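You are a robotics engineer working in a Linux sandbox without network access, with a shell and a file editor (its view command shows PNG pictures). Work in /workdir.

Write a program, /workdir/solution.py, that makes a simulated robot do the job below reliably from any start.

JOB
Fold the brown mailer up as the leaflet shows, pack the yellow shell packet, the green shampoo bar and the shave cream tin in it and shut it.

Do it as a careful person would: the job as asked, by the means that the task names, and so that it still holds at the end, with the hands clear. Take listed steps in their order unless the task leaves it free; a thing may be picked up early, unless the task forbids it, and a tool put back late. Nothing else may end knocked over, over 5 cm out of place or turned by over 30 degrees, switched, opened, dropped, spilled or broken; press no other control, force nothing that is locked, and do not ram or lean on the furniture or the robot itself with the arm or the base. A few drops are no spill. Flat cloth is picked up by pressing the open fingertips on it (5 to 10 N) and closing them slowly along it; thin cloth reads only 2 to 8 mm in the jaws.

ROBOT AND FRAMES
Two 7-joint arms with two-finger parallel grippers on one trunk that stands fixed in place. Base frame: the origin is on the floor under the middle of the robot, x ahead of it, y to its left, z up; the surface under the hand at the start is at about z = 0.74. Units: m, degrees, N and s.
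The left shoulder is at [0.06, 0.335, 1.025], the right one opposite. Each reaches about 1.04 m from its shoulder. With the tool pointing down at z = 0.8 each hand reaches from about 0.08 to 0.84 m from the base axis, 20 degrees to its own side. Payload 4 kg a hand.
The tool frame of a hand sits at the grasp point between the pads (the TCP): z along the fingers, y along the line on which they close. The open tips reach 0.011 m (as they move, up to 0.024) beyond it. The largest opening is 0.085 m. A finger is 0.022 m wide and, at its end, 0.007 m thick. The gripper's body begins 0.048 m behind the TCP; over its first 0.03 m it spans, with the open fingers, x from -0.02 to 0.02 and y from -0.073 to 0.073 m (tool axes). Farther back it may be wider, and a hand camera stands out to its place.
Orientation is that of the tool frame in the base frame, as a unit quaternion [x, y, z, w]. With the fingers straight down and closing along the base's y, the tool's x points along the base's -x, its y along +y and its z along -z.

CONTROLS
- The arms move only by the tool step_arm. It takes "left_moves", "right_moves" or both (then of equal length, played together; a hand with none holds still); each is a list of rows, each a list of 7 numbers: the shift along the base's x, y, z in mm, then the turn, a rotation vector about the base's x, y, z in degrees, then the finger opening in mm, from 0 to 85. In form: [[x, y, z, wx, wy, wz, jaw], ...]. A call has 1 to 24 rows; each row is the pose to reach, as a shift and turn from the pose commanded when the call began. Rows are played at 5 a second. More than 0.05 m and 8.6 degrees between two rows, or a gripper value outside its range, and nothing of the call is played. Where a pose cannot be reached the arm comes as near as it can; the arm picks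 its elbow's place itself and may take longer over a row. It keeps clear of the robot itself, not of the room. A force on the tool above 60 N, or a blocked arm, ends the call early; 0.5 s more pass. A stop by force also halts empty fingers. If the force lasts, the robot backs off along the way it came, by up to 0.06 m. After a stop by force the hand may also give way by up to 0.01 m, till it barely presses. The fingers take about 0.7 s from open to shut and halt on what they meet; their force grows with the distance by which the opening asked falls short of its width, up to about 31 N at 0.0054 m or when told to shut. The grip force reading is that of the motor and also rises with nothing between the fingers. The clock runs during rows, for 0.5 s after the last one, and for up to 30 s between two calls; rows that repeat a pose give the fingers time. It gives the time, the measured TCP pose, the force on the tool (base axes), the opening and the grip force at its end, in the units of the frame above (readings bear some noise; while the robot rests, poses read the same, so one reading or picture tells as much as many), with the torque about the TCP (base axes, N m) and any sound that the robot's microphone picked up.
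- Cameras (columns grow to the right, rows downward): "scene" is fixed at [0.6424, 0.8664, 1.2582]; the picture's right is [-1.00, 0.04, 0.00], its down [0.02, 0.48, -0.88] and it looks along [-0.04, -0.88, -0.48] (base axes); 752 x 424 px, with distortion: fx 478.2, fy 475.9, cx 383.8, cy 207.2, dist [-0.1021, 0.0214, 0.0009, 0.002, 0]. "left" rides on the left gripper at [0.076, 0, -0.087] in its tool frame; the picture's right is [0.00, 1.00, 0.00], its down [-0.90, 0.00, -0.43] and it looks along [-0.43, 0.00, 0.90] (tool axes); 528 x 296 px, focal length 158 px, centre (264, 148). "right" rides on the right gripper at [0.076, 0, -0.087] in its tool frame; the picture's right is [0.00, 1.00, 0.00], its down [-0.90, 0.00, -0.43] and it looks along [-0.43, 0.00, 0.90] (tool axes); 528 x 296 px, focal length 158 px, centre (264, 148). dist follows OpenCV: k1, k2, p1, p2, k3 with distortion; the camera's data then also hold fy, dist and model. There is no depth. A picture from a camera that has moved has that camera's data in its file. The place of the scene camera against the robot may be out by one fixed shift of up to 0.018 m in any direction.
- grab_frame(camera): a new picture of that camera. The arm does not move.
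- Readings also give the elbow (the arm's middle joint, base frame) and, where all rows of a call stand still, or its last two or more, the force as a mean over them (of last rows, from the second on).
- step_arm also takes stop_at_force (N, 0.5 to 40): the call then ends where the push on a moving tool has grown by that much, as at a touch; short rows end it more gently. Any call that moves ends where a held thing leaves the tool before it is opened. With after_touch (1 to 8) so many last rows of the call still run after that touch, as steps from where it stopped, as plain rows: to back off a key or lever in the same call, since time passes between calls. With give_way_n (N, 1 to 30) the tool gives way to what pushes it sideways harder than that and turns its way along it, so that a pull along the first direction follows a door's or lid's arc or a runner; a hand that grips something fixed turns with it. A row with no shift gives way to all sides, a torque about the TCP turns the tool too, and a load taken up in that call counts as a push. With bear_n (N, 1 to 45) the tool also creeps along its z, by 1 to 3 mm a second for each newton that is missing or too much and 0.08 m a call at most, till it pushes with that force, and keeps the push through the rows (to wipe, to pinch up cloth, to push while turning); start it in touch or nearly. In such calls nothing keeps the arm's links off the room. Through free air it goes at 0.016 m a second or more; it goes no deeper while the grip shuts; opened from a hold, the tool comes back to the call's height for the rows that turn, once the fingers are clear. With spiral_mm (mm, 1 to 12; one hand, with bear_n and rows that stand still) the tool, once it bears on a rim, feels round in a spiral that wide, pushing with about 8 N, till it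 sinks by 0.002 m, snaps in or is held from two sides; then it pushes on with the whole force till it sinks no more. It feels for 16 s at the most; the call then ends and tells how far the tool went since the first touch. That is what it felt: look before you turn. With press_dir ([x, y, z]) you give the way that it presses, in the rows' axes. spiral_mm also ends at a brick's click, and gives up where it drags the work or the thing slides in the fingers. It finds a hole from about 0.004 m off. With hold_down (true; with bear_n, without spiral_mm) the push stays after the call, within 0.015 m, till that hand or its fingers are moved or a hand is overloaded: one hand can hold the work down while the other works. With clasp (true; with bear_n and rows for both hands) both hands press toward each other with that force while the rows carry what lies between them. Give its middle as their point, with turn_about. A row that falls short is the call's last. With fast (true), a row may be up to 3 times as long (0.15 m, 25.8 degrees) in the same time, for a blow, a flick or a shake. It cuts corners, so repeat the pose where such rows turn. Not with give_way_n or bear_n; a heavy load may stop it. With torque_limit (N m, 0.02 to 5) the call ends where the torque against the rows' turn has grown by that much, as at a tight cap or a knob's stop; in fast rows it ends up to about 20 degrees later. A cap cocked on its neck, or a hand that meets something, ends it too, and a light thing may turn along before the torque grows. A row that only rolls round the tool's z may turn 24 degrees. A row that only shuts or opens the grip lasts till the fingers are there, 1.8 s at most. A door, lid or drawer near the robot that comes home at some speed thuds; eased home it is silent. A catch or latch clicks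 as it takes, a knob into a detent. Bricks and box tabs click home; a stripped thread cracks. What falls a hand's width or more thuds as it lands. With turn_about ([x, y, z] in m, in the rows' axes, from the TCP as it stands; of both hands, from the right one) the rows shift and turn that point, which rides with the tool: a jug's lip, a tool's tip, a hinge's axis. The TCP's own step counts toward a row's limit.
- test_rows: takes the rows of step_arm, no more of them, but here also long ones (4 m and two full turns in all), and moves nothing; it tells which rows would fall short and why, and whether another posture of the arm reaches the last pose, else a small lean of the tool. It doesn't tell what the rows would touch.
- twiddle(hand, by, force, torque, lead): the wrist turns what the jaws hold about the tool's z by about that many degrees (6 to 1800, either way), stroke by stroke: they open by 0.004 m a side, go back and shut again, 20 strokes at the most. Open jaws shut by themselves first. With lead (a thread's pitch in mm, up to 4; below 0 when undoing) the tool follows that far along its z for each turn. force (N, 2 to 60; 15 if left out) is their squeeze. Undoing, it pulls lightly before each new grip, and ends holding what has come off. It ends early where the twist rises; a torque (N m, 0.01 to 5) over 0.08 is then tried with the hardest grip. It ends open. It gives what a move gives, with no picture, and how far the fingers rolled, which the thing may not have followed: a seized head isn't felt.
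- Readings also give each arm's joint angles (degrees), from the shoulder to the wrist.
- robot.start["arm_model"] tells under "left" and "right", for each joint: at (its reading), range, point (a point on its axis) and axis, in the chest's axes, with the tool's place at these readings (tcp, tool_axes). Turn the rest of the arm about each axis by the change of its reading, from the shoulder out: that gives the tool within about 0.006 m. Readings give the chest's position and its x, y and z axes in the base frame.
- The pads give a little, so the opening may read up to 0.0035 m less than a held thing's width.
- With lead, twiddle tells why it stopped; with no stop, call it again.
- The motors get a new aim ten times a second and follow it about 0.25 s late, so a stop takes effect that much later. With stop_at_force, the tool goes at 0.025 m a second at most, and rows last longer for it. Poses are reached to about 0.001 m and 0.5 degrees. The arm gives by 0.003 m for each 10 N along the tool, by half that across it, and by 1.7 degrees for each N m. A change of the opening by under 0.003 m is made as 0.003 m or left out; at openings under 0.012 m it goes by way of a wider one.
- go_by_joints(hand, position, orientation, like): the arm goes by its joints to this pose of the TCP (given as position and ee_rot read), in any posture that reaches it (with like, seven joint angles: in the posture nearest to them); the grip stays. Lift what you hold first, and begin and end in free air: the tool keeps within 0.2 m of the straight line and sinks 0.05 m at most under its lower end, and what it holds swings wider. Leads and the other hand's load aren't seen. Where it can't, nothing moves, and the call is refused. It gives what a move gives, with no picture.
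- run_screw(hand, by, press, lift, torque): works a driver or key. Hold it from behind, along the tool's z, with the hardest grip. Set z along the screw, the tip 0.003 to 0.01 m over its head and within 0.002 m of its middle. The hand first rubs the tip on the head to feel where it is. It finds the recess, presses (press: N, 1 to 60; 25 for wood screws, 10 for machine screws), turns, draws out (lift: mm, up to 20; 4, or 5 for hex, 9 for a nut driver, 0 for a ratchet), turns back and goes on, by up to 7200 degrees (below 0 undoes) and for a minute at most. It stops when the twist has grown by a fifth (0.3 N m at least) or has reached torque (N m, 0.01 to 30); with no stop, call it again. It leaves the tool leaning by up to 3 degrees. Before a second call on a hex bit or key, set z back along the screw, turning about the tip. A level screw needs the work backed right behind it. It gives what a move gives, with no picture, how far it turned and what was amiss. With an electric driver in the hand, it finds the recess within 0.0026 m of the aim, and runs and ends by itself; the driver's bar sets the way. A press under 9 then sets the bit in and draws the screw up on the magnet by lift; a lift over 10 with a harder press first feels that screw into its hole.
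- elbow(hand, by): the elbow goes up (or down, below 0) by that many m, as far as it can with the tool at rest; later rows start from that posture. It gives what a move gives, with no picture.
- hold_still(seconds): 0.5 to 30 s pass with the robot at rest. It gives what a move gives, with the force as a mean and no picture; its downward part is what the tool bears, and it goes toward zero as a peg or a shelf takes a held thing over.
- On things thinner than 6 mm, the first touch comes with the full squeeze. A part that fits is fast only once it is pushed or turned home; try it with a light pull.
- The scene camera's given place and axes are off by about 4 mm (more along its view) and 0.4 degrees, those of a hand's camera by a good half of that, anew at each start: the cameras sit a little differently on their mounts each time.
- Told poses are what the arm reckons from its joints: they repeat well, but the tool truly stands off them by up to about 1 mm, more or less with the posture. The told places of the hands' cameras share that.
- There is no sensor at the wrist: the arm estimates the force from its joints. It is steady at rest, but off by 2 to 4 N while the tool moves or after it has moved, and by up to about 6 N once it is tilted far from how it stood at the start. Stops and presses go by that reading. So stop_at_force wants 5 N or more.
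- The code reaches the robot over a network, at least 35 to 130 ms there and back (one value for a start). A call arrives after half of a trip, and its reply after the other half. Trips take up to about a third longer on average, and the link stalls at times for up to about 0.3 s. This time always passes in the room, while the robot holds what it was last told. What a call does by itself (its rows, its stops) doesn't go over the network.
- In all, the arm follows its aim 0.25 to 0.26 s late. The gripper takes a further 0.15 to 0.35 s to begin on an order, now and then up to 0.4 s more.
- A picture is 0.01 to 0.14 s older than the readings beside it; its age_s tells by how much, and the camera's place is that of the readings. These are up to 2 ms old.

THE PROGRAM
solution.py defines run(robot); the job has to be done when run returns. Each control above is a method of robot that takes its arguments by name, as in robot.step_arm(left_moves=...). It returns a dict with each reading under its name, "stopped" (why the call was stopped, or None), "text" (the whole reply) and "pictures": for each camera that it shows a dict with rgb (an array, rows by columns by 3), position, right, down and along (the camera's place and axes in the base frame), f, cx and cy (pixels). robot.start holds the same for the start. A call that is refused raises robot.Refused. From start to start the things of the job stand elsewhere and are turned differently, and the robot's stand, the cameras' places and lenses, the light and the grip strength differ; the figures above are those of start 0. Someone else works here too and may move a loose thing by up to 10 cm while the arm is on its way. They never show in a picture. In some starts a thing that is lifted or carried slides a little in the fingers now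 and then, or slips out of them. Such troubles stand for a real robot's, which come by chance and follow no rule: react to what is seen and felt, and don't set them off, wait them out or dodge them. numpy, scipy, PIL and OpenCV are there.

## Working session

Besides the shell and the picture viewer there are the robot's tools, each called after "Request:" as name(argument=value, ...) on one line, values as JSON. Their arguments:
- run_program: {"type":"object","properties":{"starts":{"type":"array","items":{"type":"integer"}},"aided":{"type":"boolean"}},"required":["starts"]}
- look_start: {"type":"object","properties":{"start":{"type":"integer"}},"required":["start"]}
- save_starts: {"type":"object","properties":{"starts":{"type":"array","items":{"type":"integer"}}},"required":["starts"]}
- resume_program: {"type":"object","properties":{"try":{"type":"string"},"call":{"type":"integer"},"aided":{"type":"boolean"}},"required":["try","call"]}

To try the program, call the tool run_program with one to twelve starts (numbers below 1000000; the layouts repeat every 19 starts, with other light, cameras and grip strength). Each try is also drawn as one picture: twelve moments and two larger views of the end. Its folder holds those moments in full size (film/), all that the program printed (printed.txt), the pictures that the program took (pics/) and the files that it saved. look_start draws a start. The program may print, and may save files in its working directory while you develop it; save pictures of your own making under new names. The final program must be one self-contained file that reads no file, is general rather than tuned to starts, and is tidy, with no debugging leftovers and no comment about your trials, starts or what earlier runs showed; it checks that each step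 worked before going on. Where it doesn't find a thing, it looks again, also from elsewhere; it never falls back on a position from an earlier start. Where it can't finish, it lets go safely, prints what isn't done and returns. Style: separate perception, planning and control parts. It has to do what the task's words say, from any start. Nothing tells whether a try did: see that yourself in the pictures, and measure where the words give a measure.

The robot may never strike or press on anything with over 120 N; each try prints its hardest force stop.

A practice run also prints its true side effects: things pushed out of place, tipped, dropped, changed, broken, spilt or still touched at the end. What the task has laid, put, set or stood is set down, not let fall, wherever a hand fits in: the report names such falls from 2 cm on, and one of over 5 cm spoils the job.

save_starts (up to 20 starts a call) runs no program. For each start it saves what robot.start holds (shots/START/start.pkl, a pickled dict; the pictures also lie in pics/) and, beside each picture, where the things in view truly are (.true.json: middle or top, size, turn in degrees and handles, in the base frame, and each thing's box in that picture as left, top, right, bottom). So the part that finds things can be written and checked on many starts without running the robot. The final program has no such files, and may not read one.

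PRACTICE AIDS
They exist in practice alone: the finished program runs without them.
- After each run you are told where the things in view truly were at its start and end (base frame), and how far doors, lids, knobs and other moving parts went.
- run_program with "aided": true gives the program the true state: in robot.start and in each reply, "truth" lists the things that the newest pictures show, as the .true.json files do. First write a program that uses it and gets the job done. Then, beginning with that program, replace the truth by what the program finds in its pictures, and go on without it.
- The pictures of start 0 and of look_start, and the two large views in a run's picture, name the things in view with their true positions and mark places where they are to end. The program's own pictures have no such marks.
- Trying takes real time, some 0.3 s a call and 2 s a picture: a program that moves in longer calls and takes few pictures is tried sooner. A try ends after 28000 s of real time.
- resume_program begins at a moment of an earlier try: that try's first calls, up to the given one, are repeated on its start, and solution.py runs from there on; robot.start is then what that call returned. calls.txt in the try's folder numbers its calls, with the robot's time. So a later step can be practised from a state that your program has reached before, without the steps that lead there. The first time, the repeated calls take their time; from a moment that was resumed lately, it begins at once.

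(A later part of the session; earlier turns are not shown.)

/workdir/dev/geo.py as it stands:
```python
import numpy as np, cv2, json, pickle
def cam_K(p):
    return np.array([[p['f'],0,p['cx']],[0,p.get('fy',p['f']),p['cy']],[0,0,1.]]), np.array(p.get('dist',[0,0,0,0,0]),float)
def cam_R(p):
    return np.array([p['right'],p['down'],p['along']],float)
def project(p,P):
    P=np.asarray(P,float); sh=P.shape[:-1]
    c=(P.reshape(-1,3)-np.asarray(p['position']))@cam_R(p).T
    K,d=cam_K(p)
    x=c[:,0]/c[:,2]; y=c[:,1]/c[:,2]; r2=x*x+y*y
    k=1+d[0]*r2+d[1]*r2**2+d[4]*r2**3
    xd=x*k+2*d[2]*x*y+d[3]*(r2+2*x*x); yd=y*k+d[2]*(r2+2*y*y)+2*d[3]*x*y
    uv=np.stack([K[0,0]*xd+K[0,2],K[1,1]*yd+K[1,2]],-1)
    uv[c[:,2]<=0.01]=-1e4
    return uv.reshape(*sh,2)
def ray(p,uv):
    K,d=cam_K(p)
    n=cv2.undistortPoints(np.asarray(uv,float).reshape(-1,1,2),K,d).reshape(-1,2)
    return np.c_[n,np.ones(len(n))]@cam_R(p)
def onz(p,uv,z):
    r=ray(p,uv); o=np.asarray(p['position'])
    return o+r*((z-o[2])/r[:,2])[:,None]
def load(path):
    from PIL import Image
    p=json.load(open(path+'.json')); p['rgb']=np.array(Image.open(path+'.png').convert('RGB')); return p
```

View /workdir/tmp/a.png

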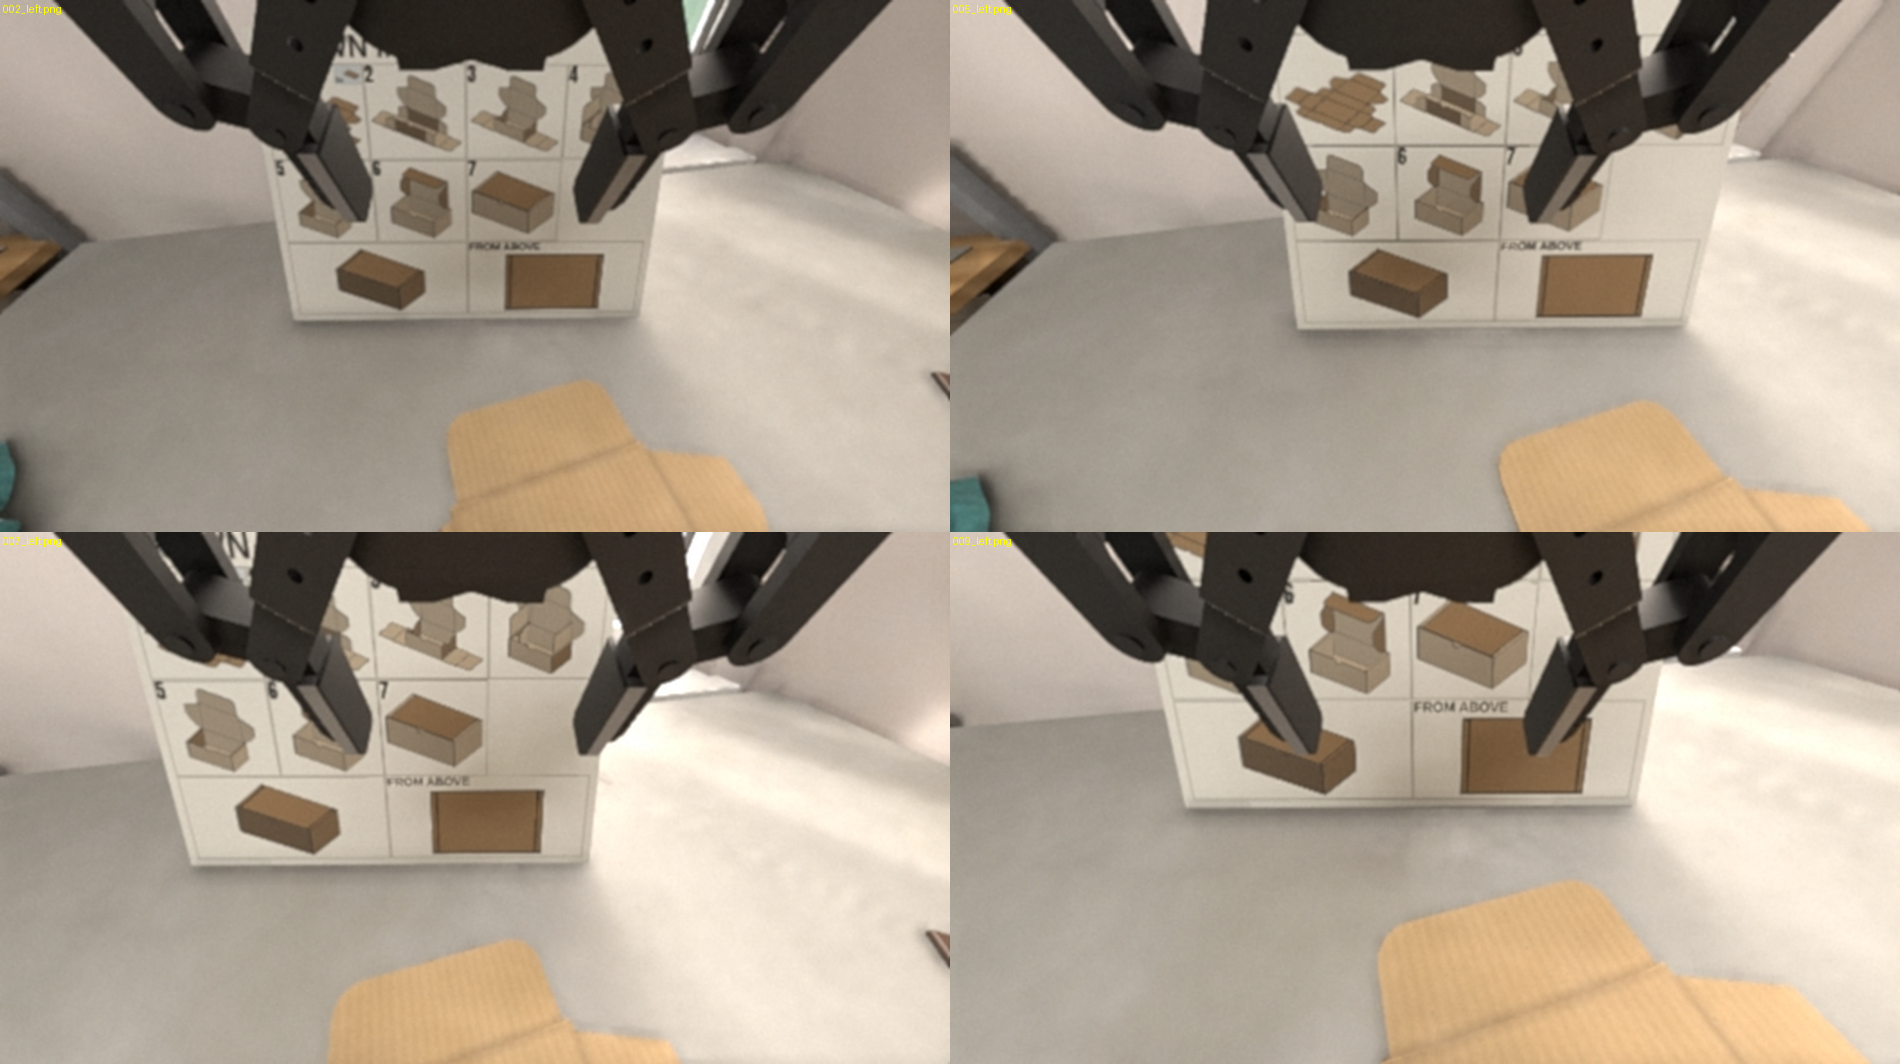

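View /workdir/tmp/b.png

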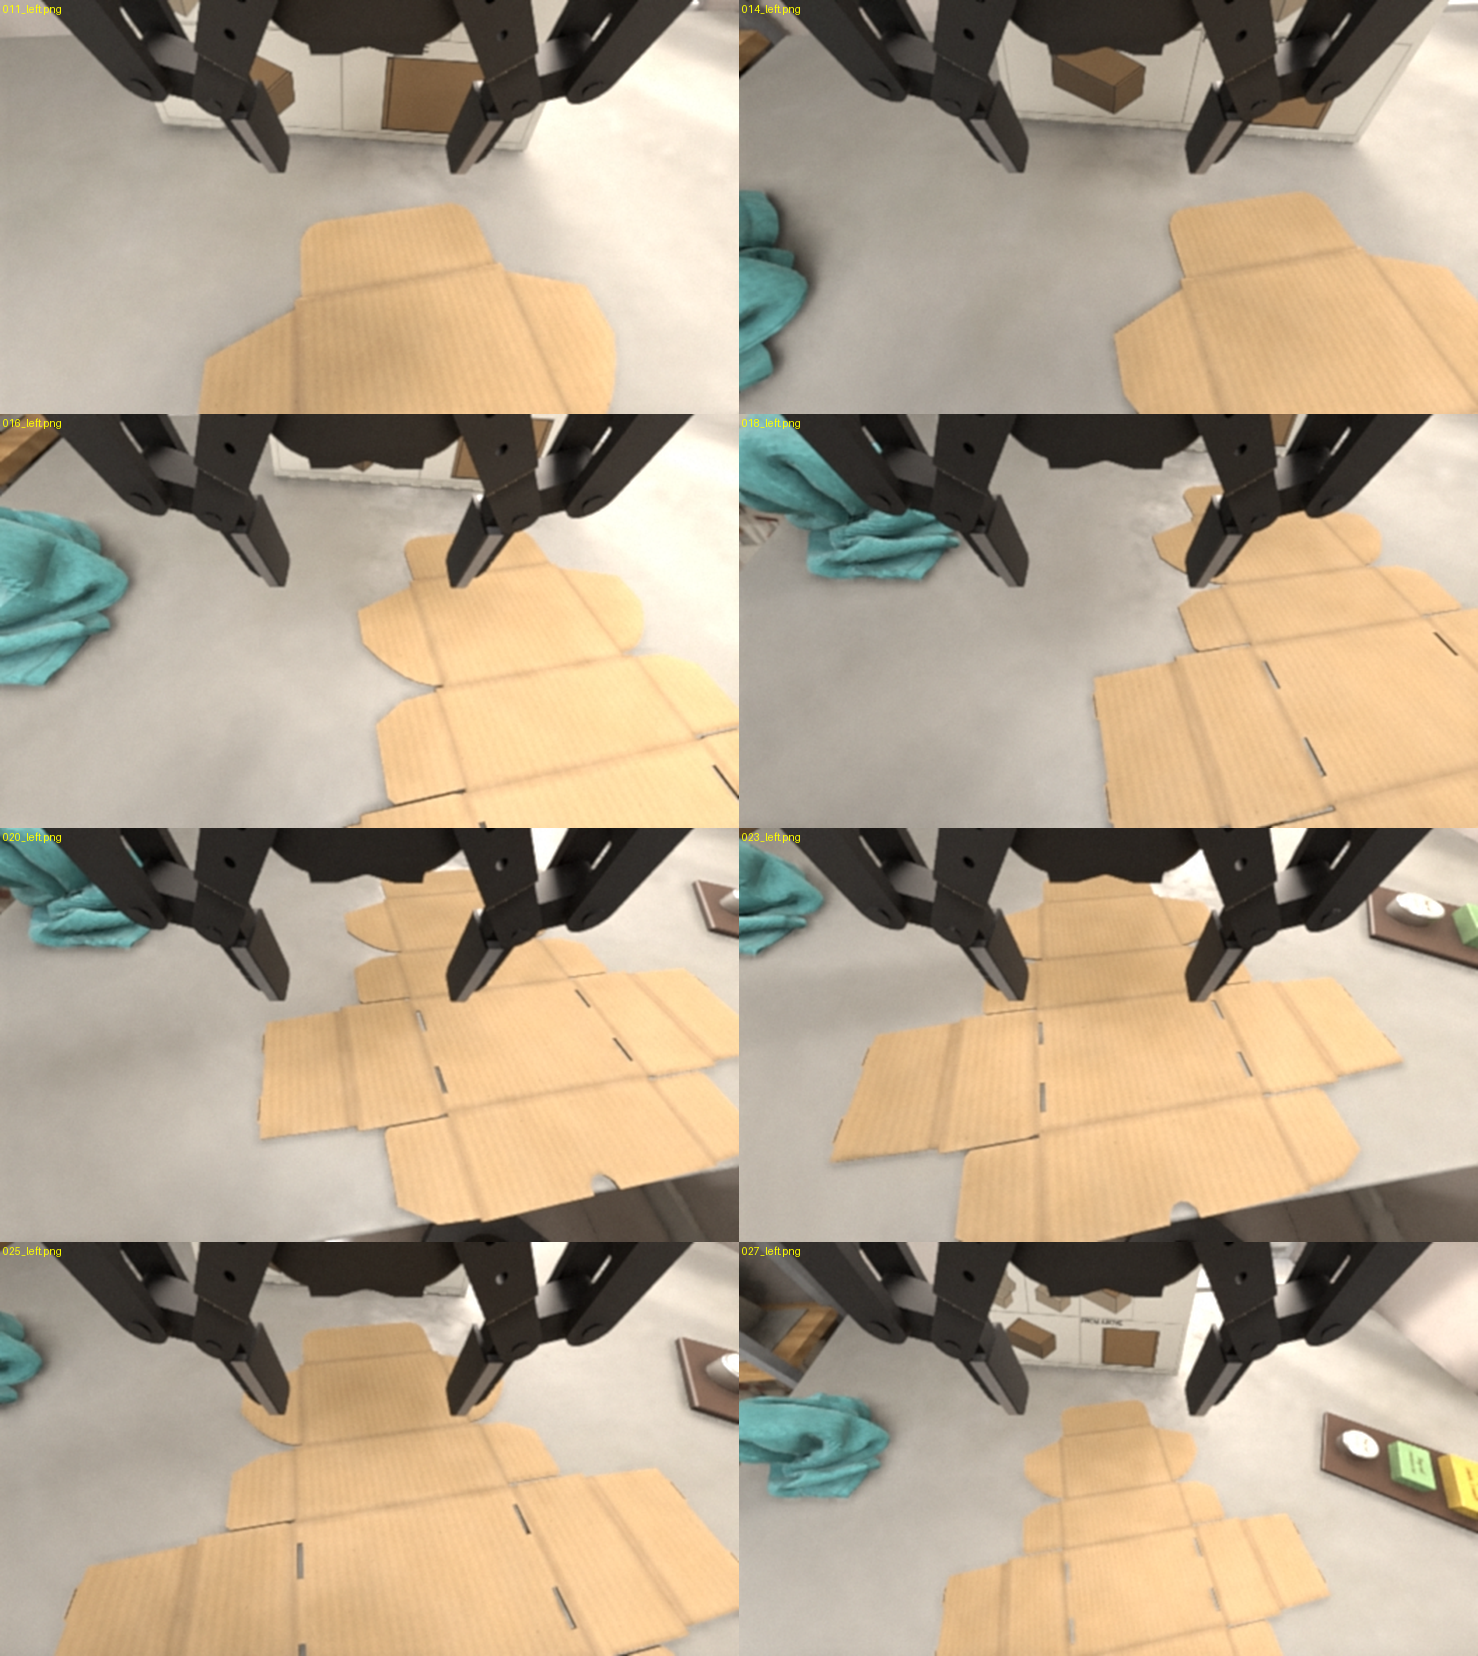

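```bash
cd /workdir; cat > tmp/rect.py <<'EOF'
import sys; sys.path.insert(0,'dev')
from geo import *
c=np.array([0.491,0.156]); a=np.radians(-87.8)
R=np.array([[np.cos(a),-np.sin(a)],[np.sin(a),np.cos(a)]])
s=3
xs=np.arange(-260*s,30*s)/s/1000; ys=np.arange(325*s,-145*s,-1)/s/1000
X,Y=np.meshgrid(xs,ys); P=np.stack([X,Y],-1)@R.T+c
P=np.dstack([P,np.full(X.shape,0.743)])
best=np.full(X.shape,1e9); out=np.zeros((*X.shape,3),np.uint8)
for n in ['011','014','016','018','020','023','025']:
    p=load(f'runs/002_start0/pics/{n}_left'); uv=project(p,P).astype(np.float32)
    im=cv2.remap(p['rgb'],uv[...,0]-0.5,uv[...,1]-0.5,cv2.INTER_CUBIC)
    d=np.linalg.norm(P-np.array(p['position']),axis=-1)
    ok=(uv[...,0]>1)&(uv[...,0]<526)&(uv[...,1]>1)&(uv[...,1]<168)
    m=ok&(d<best); best[m]=d[m]; out[m]=im[m]
g=out.astype(float); out=np.clip((g-110)*1.8,0,255).astype(np.uint8)
for x in range(-260,30,20):
    cv2.line(out,((x+260)*s,0),((x+260)*s,out.shape[0]),(0,90,255),1) if x%100==0 else None
    cv2.putText(out,str(x),((x+260)*s-12,12),0,0.35,(255,0,0))
    for y in range(-140,330,20): cv2.drawMarker(out,((x+260)*s,(325-y)*s),(0,0,255),0,5)
for y in range(-140,330,20): cv2.putText(out,str(y),(0,(325-y)*s),0,0.35,(255,0,0))
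cv2.imwrite('tmp/a.png',out[...,::-1])
im=cv2.imread('shots/0/pics/000_scene.png')
src=np.float32([[-25,200],[172,110],[258,235],[140,385]])
H=cv2.getPerspectiveTransform(src,np.float32([[0,0],[1200,0],[1200,900],[0,900]]))
cv2.imwrite('tmp/b.png',cv2.warpPerspective(im,H,(1200,600),flags=cv2.INTER_CUBIC))
EOF
python3 tmp/rect.py
```

```text
(no output)
```

View /workdir/tmp/a.png

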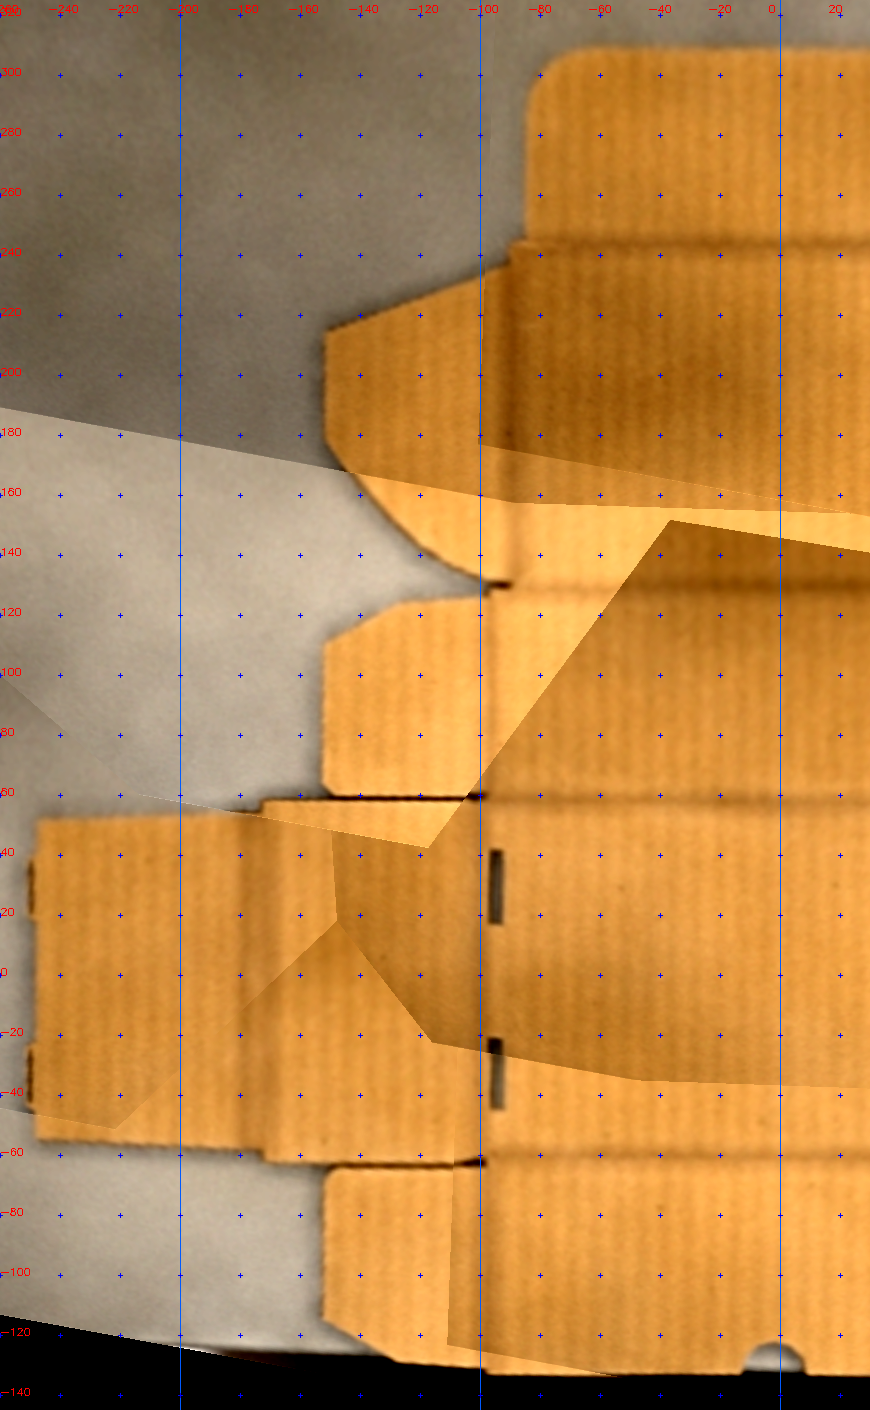

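View /workdir/tmp/b.png

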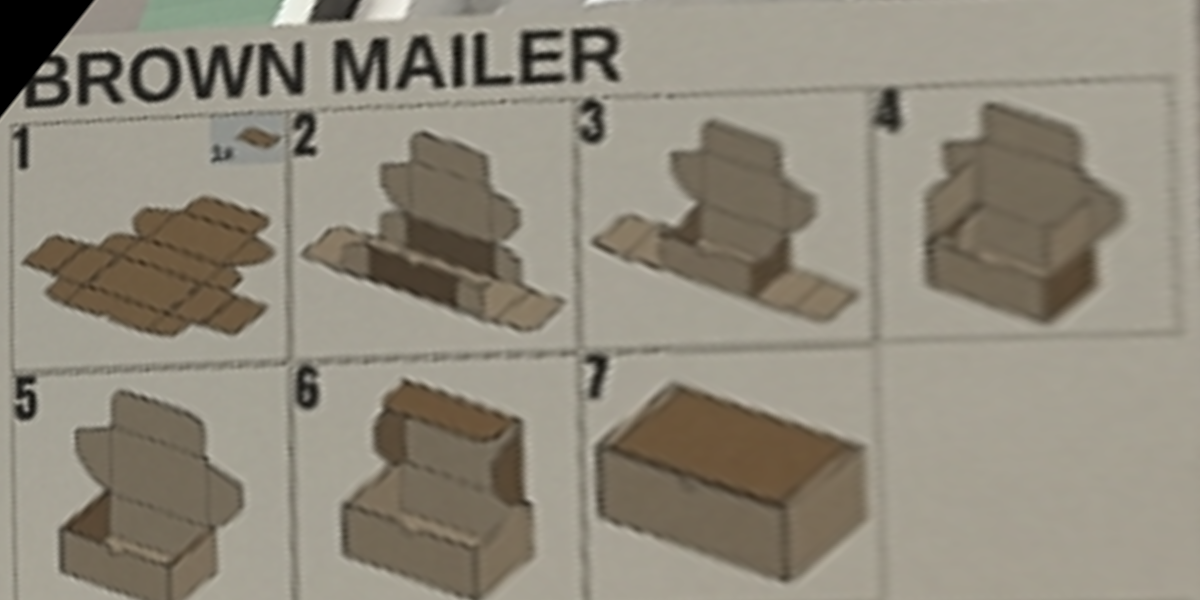

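```bash
cd /workdir
cat > dev/base.py <<'EOF'
import numpy as np, time
from scipy.spatial.transform import Rotation as Rot, Slerp
np.set_printoptions(precision=1,suppress=True,linewidth=200)
def unit(v): v=np.asarray(v,float); return v/np.linalg.norm(v)
def tipz(jaw):
    y=37.0-(85.4-jaw)/2
    return np.sqrt(57.5**2-y*y)-44.0+11.0
def ori(z,x):
    z=unit(z); x=np.asarray(x,float); x=unit(x-z*(x@z)); return np.c_[x,np.cross(z,x),z]
def rot(ax,deg): return Rot.from_rotvec(unit(ax)*deg,degrees=True).as_matrix()
X,Y,Z=np.eye(3)
def hand(cam,lean=0,toward=0):
    """cam: azimuth of tool x; the wrist leans by lean degrees toward the azimuth toward"""
    c=np.radians(cam); t=np.radians(toward)
    return rot([-np.sin(t),np.cos(t),0],lean)@ori([0,0,-1],[np.cos(c),np.sin(c),0])
SHORT={'back wall':'B','front wall':'F','left outer wall':'LO','right outer wall':'RO','left wall top':'LT','right wall top':'RT','left inner wall':'LI','right inner wall':'RI','left back ear':'LBE','right back ear':'RBE','left front ear':'LFE','right front ear':'RFE','lid':'LID','left lid wing':'LW','right lid wing':'RW','tuck flap':'T'}
class Dev:
    def __init__(s,robot):
        s.robot=robot; s.r=robot.start; s.n=0; s.ang={}
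        s.jaw={h:(0 if s.r[h+'_gripper_width']<0.004 else s.r[h+'_gripper_width']*1000) for h in ('left','right')}
        for h in s.jaw: s.jaw[h]=min(85,s.jaw[h])
        s.cmd={h:s.meas(h) for h in ('left','right')}
        s.o=np.zeros(3); s.R=np.eye(3); s.truth(); s.rebox()
    def truth(s):
        t=s.r.get('truth')
        if not t: return
        if isinstance(t,dict): t=t['things']
        s.things={x['name']:x for x in t}; s.fresh={}
        for x in t:
            if 'now' in x: s.fresh[SHORT[x['name'][13:]]]=x['now']
        s.ang.update(s.fresh)
    def rebox(s):
        m=getattr(s,'things',{}).get('brown mailer')
        if m: s.setbox(m['centre'][0]*1000,m['centre'][1]*1000,m['yaw'])
    def setbox(s,x,y,yaw): s.o=np.array([x,y,740.]); s.R=rot(Z,yaw)
    def meas(s,h): return np.array(s.r[h+'_position'])*1000,Rot.from_quat(s.r[h+'_ee_rot']).as_matrix()
    def sync(s,h): s.cmd[h]=s.meas(h)
    def tip(s,h):
        p,R=s.meas(h); return s.R.T@(p+R[:,2]*tipz(s.jaw[h])-s.o)
    def force(s,h): return s.R.T@np.array(s.r[h+'_wrist_force'])
    def call(s,name,**k):
        s.r2=getattr(s.robot,name)(**k); s.n+=1
        if 'left_position' in s.r2: s.r=s.r2
        return s.r2
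    def move(s,left=None,right=None,v=40,w=8,log=True,**opt):
        """waypoints: (tip point in box frame, tool axes in box frame, jaw[, offset of the point in tool axes from the tip middle])"""
        W={h:x for h,x in (('left',left),('right',right)) if x is not None}
        W={h:([x] if isinstance(x,tuple) else list(x)) for h,x in W.items()}
        n=max(len(x) for x in W.values())
        for x in W.values(): x+= [x[-1]]*(n-len(x))
        last={h:(*s.cmd[h],s.jaw[h]) for h in W}; rows={h:[] for h in W}
        for i in range(n):
            tg={}
            for h in W:
                q,R,j=W[h][i][:3]; off=np.array(W[h][i][3] if len(W[h][i])>3 else [0,0,0.])
                R=s.R@R; p=s.o+s.R@np.asarray(q,float)-R@(off+Z*tipz(j)); tg[h]=(p,R,j)
            k=1
            for h in W:
                k=max(k,np.linalg.norm(tg[h][0]-last[h][0])/v,Rot.from_matrix(tg[h][1]@last[h][1].T).magnitude()*57.3/w)
            k=int(np.ceil(k-1e-6))
            for h in W:
                dv=Rot.from_matrix(tg[h][1]@last[h][1].T).as_rotvec()
                for a in np.arange(1,k+1)/k:
                    rows[h].append((last[h][0]+a*(tg[h][0]-last[h][0]),Rot.from_rotvec(dv*a).as_matrix()@last[h][1],last[h][2]+a*(tg[h][2]-last[h][2])))
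            last=tg
        N=len(rows[h])
        for a in range(0,N,24):
            k={}
            for h in W:
                p0,R0=s.cmd[h]
                k[h+'_moves']=[[*map(float,p-p0),*map(float,Rot.from_matrix(R@R0.T).as_rotvec(degrees=True)),float(np.clip(j,0,85))] for p,R,j in rows[h][a:a+24]]
            r=s.call('step_arm',**k,**opt)
            odd=[l for l in r['text'].split('\n') if not l.startswith(('time_s','left_','right_','chest','left joints','right joints'))]
            short='out of reach' in r['text']
            for h in W:
                p,R,j=rows[h][a:a+24][-1]; s.jaw[h]=j
                s.cmd[h]=(p,R)
                if r['stopped'] or short or 'bear_n' in opt or 'give_way_n' in opt:
                    p,R=s.meas(h); f=R.T@np.array(r[h+'_wrist_force'])
                    s.cmd[h]=(p-R@(f*[.15,.15,.3]),R)
            if odd or r['stopped']: print('   !',r['stopped'],' | '.join(odd)[:300])
            if r['stopped'] or short: break
        if log: s.log(list(W))
        return r
    def log(s,hs=('left','right'),tag=''):
        s.truth()
        out=f'#{s.n} {tag}'
        for h in hs: out+=f" {h[0]}: tip{s.tip(h)} F{s.force(h)} w{s.r[h+'_gripper_width']*1000:.1f}"
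        m=getattr(s,'things',{}).get('brown mailer')
        if m:
            out+=f" box{s.R.T@(np.array(m['centre'])*1000-s.o)} {m['yaw']:.0f}/{m['tilt']} "+' '.join(f'{k}{v:.0f}' for k,v in s.fresh.items() if abs(v)>=1)
        print(out)
    def pic(s,c='scene'):
        r=s.call('grab_frame',camera=c); return r['pictures'][c]
    def wait(s,t,log=True):
        s.call('hold_still',seconds=t)
        if log: s.log([],f'wait{t}')
EOF
cat > dev/mk.sh <<'EOF'
#!/bin/bash
cd /workdir; cat dev/base.py - > solution.py
EOF
chmod +x dev/mk.sh; dev/mk.sh <<'EOF'
def run(robot):
    d=Dev(robot)
    d.setbox(0,0,0)
    for cam in (180,270):
        for j in (85,0):
            d.move(left=([620,480,130+tipz(85)-tipz(j)],hand(cam),j)); d.wait(1); d.pic()
            print(d.r['left_joint angles'])
    print(d.r2.keys()); print(d.r.keys())
    d.move(left=([620,480,300],hand(270),0))
    d.move(left=([630,640,380],hand(270),0)); d.pic()
    d.move(left=([630,640,380],hand(180),0)); d.pic()
    d.move(left=([630,640,380],hand(180),85)); d.wait(1); d.pic()
    d.move(left=([630,640,380],hand(270),85)); d.pic()
EOF
```

```text
(no output)
```

Request:
run_program(starts=[0], aided=true)

```text
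start 0: the program ran to its end; ended at 26 s after 22 calls; force stops 0; side effects: none; picture: runs/003_start0/film.png
truly, at the start (base frame, m): brown mailer middle [0.491, 0.156, 0.741], turned -88.0 degrees; yellow shell packet middle [0.552, -0.39, 0.756], turned 145.0 degrees; brown mailer inside top [0.495, 0.156, 0.743], turned -88.0 degrees; green shampoo bar middle [0.599, -0.325, 0.756], turned 145.0 degrees; shave cream tin middle [0.645, -0.26, 0.756], turned 145.0 degrees; brown goods board middle [0.599, -0.325, 0.744], turned 145.0 degrees; brown mailer back wall middle [0.585, 0.159, 0.741], turned to -0.0 degrees (shut 90.0, open 0.0); brown mailer front wall middle [0.396, 0.152, 0.741], turned to 0.0 degrees (shut 90.0, open 0.0); brown mailer left outer wall middle [0.485, 0.289, 0.741], turned to -0.0 degrees (shut 90.0, open 0.0); brown mailer left back ear middle [0.579, 0.28, 0.741], turned to 0.0 degrees (shut 90.0, open 0.0); brown mailer right outer wall middle [0.496, 0.022, 0.741], turned to -0.0 degrees (shut 90.0, open 0.0); brown mailer right back ear middle [0.588, 0.038, 0.741], turned to 0.0 degrees (shut 90.0, open 0.0); brown mailer lid middle [0.678, 0.163, 0.741], turned to -0.0 degrees (shut 90.0, open 0.0); brown mailer left front ear middle [0.393, 0.273, 0.741], turned to -0.0 degrees (shut 90.0, open 0.0); brown mailer left wall top middle [0.484, 0.328, 0.741], turned to 0.0 degrees (shut 90.0, open 0.0); brown mailer right front ear middle [0.402, 0.031, 0.741], turned to -0.0 degrees (shut 90.0, open 0.0)
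truly, at the end (base frame, m): brown mailer middle [0.491, 0.156, 0.741], turned -88.0 degrees; yellow shell packet middle [0.552, -0.39, 0.756], turned 145.0 degrees; brown mailer inside top [0.495, 0.156, 0.743], turned -88.0 degrees; green shampoo bar middle [0.599, -0.325, 0.756], turned 145.0 degrees; shave cream tin middle [0.645, -0.26, 0.756], turned 145.0 degrees; brown goods board middle [0.599, -0.325, 0.744], turned 145.0 degrees; brown mailer right inner wall middle [0.499, -0.055, 0.741], turned to 0.0 degrees (shut 90.0, open 0.0); teal t-shirt middle [0.76, 0.643, 0.772], its own corners (two of the hem, then the upper outer ends) [[0.765, 0.564, 0.741], [0.757, 0.636, 0.741], [0.859, 0.693, 0.741], [0.684, 0.589, 0.741]], the middle of its top edge [0.783, 0.727, 0.745], 20% lying open; brown mailer right wall top middle [0.497, -0.017, 0.741], turned to 0.0 degrees (shut 90.0, open 0.0); brown mailer right outer wall middle [0.496, 0.022, 0.741], turned to -0.0 degrees (shut 90.0, open 0.0); brown mailer right back ear middle [0.588, 0.038, 0.741], turned to 0.0 degrees (shut 90.0, open 0.0); brown mailer right front ear middle [0.402, 0.031, 0.741], turned to -0.0 degrees (shut 90.0, open 0.0)
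truly, parts that move: brown mailer back wall turns from 90 (shut) to 0 (open) degrees: -0 at the start, -0 to -0 on the way, -0 at the end; brown mailer front wall turns from 90 (shut) to 0 (open) degrees: 0 at the start, 0 to 0 on the way, 0 at the end; brown mailer left outer wall turns from 90 (shut) to 0 (open) degrees: -0 at the start, -0 to -0 on the way, -0 at the end; brown mailer left back ear turns from 90 (shut) to 0 (open) degrees: 0 at the start, 0 to 0 on the way, 0 at the end; brown mailer right outer wall turns from 90 (shut) to 0 (open) degrees: -0 at the start, -0 to -0 on the way, -0 at the end; brown mailer right back ear turns from 90 (shut) to 0 (open) degrees: 0 at the start, 0 to 0 on the way, 0 at the end; brown mailer lid turns from 90 (shut) to 0 (open) degrees: -0 at the start, -0 to -0 on the way, -0 at the end; brown mailer left front ear turns from 90 (shut) to 0 (open) degrees: -0 at the start, -0 to -0 on the way, -0 at the end
#1  l: tip[620.8 480.  130.5] F[-0.8 -1.  -0.3] w85.1 box[491. 156.   1.] -88/0 
#2 wait1 box[491. 156.   1.] -88/0 
[-34.1, 51.1, -40.6, 69.6, 32.5, 70.5, 173.7]
#4  l: tip[620.3 479.9 117.1] F[-1.1 -0.4 -1.1] w0.0 box[491. 156.   1.] -88/0 
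#5 wait1 box[491. 156.   1.] -88/0 
[-34.1, 51.1, -40.6, 69.6, 32.5, 70.5, 173.7]
#7  l: tip[620.5 480.2 130.6] F[-0.2  0.  -1.9] w85.1 box[491. 156.   1.] -88/0 
#8 wait1 box[491. 156.   1.] -88/0 
[-24.9, 46.6, -19.7, 69.6, 15.4, 66.5, 95.0]
#10  l: tip[620.4 480.2 117.3] F[-0.7 -0.3 -2.1] w0.0 box[491. 156.   1.] -88/0 
#11 wait1 box[491. 156.   1.] -88/0 
[-24.9, 46.6, -19.7, 69.6, 15.4, 66.5, 95.0]
dict_keys(['stopped', 'text', 'taken', 'truth', 'pictures'])
dict_keys(['stopped', 'text', 'time_s', 'left_position', 'left_ee_rot', 'left_wrist_force', 'left_mean force', 'left_wrist_torque', 'left_gripper_width', 'left_finger_force', 'left_joint angles', 'left_elbow', 'right_position', 'right_ee_rot', 'right_wrist_force', 'right_mean force', 'right_wrist_torque', 'right_gripper_width', 'right_finger_force', 'right_joint angles', 'right_elbow', 'chest position', 'chest axes', 'truth', 'pictures'])
#13  l: tip[621.1 479.8 299.3] F[-0.5  0.  -0.5] w0.0 box[491. 156.   1.] -88/0 
   ! None left hand out of reach, approached as far as the arm can: row 4 (row 4: joint 6 at its end (1 is at the shoulder); short by 0.034 m and 0.0 degrees)
#14  l: tip[625.3 578.2 347.9] F[-0.8  0.  -2.3] w0.0 box[491. 156.   1.] -88/0 
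   ! None left hand out of reach, approached as far as the arm can: row 2 (row 2: joint 6 at its end (1 is at the shoulder); short by 0.006 m and 6.0 degrees)
#16  l: tip[624.5 584.1 350.2] F[-1.   0.1  0.1] w0.0 box[491. 156.   1.] -88/0 
   ! None left hand out of reach, approached as far as the arm can: row 2 (row 2: joint 6 at its end (1 is at the shoulder); short by 0.005 m and 5.0 degrees)
#18  l: tip[623.6 590.2 364.3] F[-0.8  0.2 -0.5] w15.9 box[491. 156.   1.] -88/0 
#19 wait1 box[491. 156.   1.] -88/0 
   ! None left hand out of reach, approached as far as the arm can: row 1 (row 1: joint 6 at its end (1 is at the shoulder); short by 0.015 m and 5.0 degrees)
#21  l: tip[623.1 592.  364.7] F[-1.4 -0.4 -1.3] w85.1 box[491. 156.   1.] -88/0
```

```bash
cd /workdir; ls runs/003_start0/pics | grep png | tr '\n' ' '; cat > tmp/h.py <<'EOF'
import sys,glob; sys.path.insert(0,'dev')
from geo import *
fs=sorted(glob.glob('runs/003_start0/pics/*_scene.png'))[1:5]
outs=[]
for f,cam in zip(fs,(180,180,270,270)):
    p=load(f[:-4]); s=3
    tcp=np.array([620.5,480.1,740+130.5+11])
    us=np.arange(-130*s,130*s)/s; zs=np.arange(215*s,-35*s,-1)/s
    U,Zz=np.meshgrid(us,zs)
    P=np.stack([tcp[0]-U,np.full(U.shape,tcp[1]),tcp[2]+Zz],-1)/1000
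    uv=project(p,P).astype(np.float32)
    im=cv2.remap(p['rgb'],uv[...,0]-.5,uv[...,1]-.5,cv2.INTER_CUBIC)
    im=(255*(im/255.)**0.6).astype(np.uint8)
    for u in range(-120,130,20):
        cv2.putText(im,str(u),((u+130)*s-10,12),0,0.35,(255,0,0))
        for z in range(-20,215,20): cv2.drawMarker(im,((u+130)*s,(215-z)*s),(0,0,255),0,5)
    for z in range(-20,215,20): cv2.putText(im,str(z),(0,(215-z)*s),0,0.35,(255,0,0))
    outs.append(im)
cv2.imwrite('tmp/a.png',np.vstack([np.hstack(outs[:2]),np.hstack(outs[2:])])[...,::-1])
EOF
python3 tmp/h.py
```

```text
000_left.png 000_right.png 000_scene.png 003_scene.png 006_scene.png 009_scene.png 012_scene.png 015_scene.png 017_scene.png 020_scene.png 022_scene.png 
```

View /workdir/tmp/a.png

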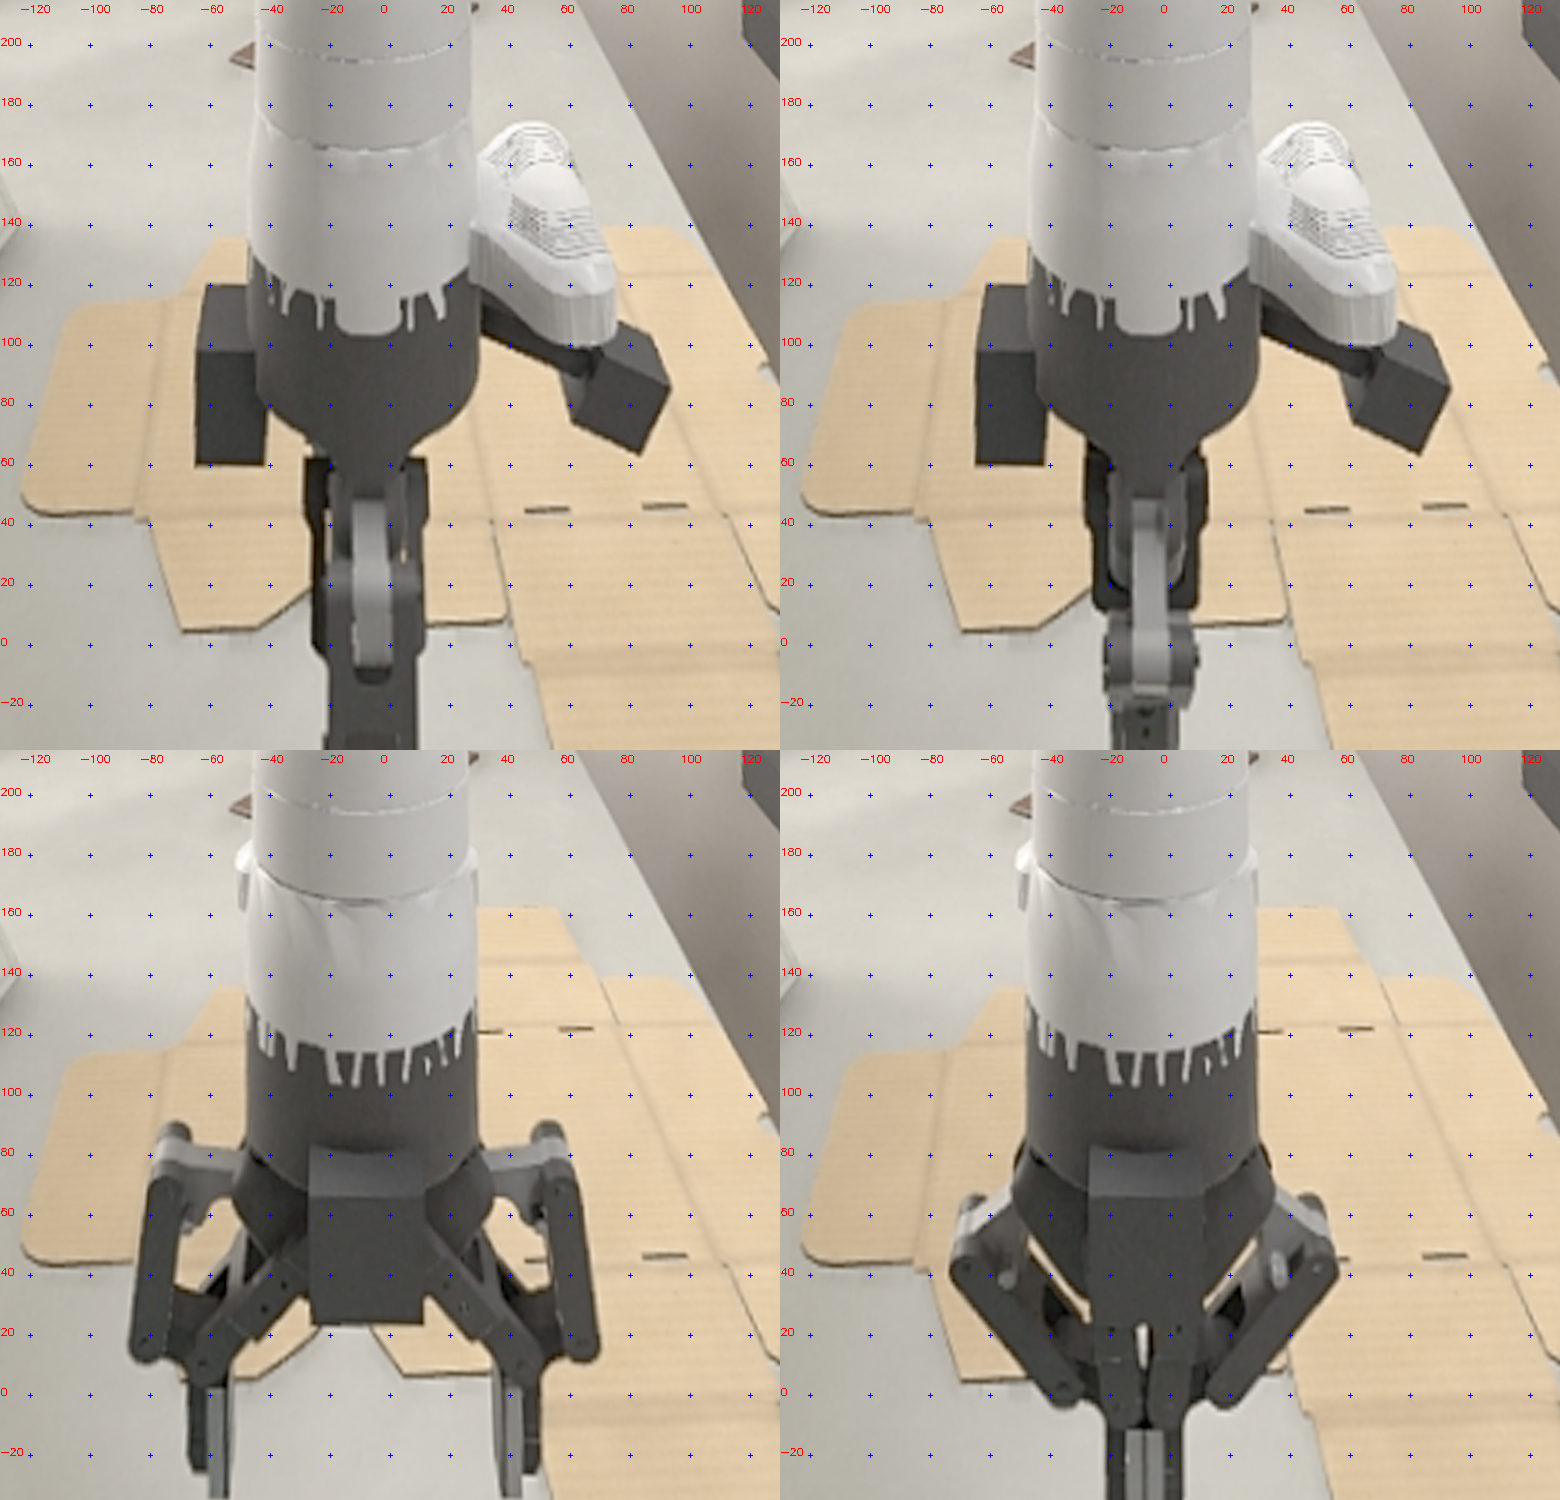

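```bash
cd /workdir; python3 -c "
from PIL import Image
a=[Image.open(f'runs/003_start0/pics/{n}_scene.png').crop((270,0,520,300)).resize((500,600),Image.LANCZOS).point(lambda v:255*(v/255)**0.55) for n in ('015','020','022')]
W=Image.new('RGB',(1500,600))
for i,x in enumerate(a): W.paste(x,(500*i,0))
W.save('tmp/a.png')"
dev/mk.sh <<'EOF'
def run(robot):
    d=Dev(robot)
    # right holds, left lifts the left side wall by its end edge
    HR=hand(0,15,0); HL=hand(180)
    d.move(left=([-260,0,150],hand(225),0),right=([60,0,150],hand(-45),0))
    d.move(left=([-260,0,20],HL,0),right=([60,0,20],HR,0))
    d.move(right=([60,0,-5],HR,0),stop_at_force=15)
    d.move(left=([-260,0,-5],HL,0),stop_at_force=6)
    z=d.tip('left')[2]
    d.move(left=([-260,0,z+1.5],HL,0))
    d.move(left=([-245,0,z+1.5],HL,0),stop_at_force=8)
    x=d.tip('left')[0]
    d.move(left=([x+1,0,z+5],HL,0),v=1)
    d.move(left=([x+1,0,z+12],HL,0),v=2)
    d.move(left=([x+2,0,z+20],HL,0),v=2)
    d.pic()
EOF
```

```text
(no output)
```

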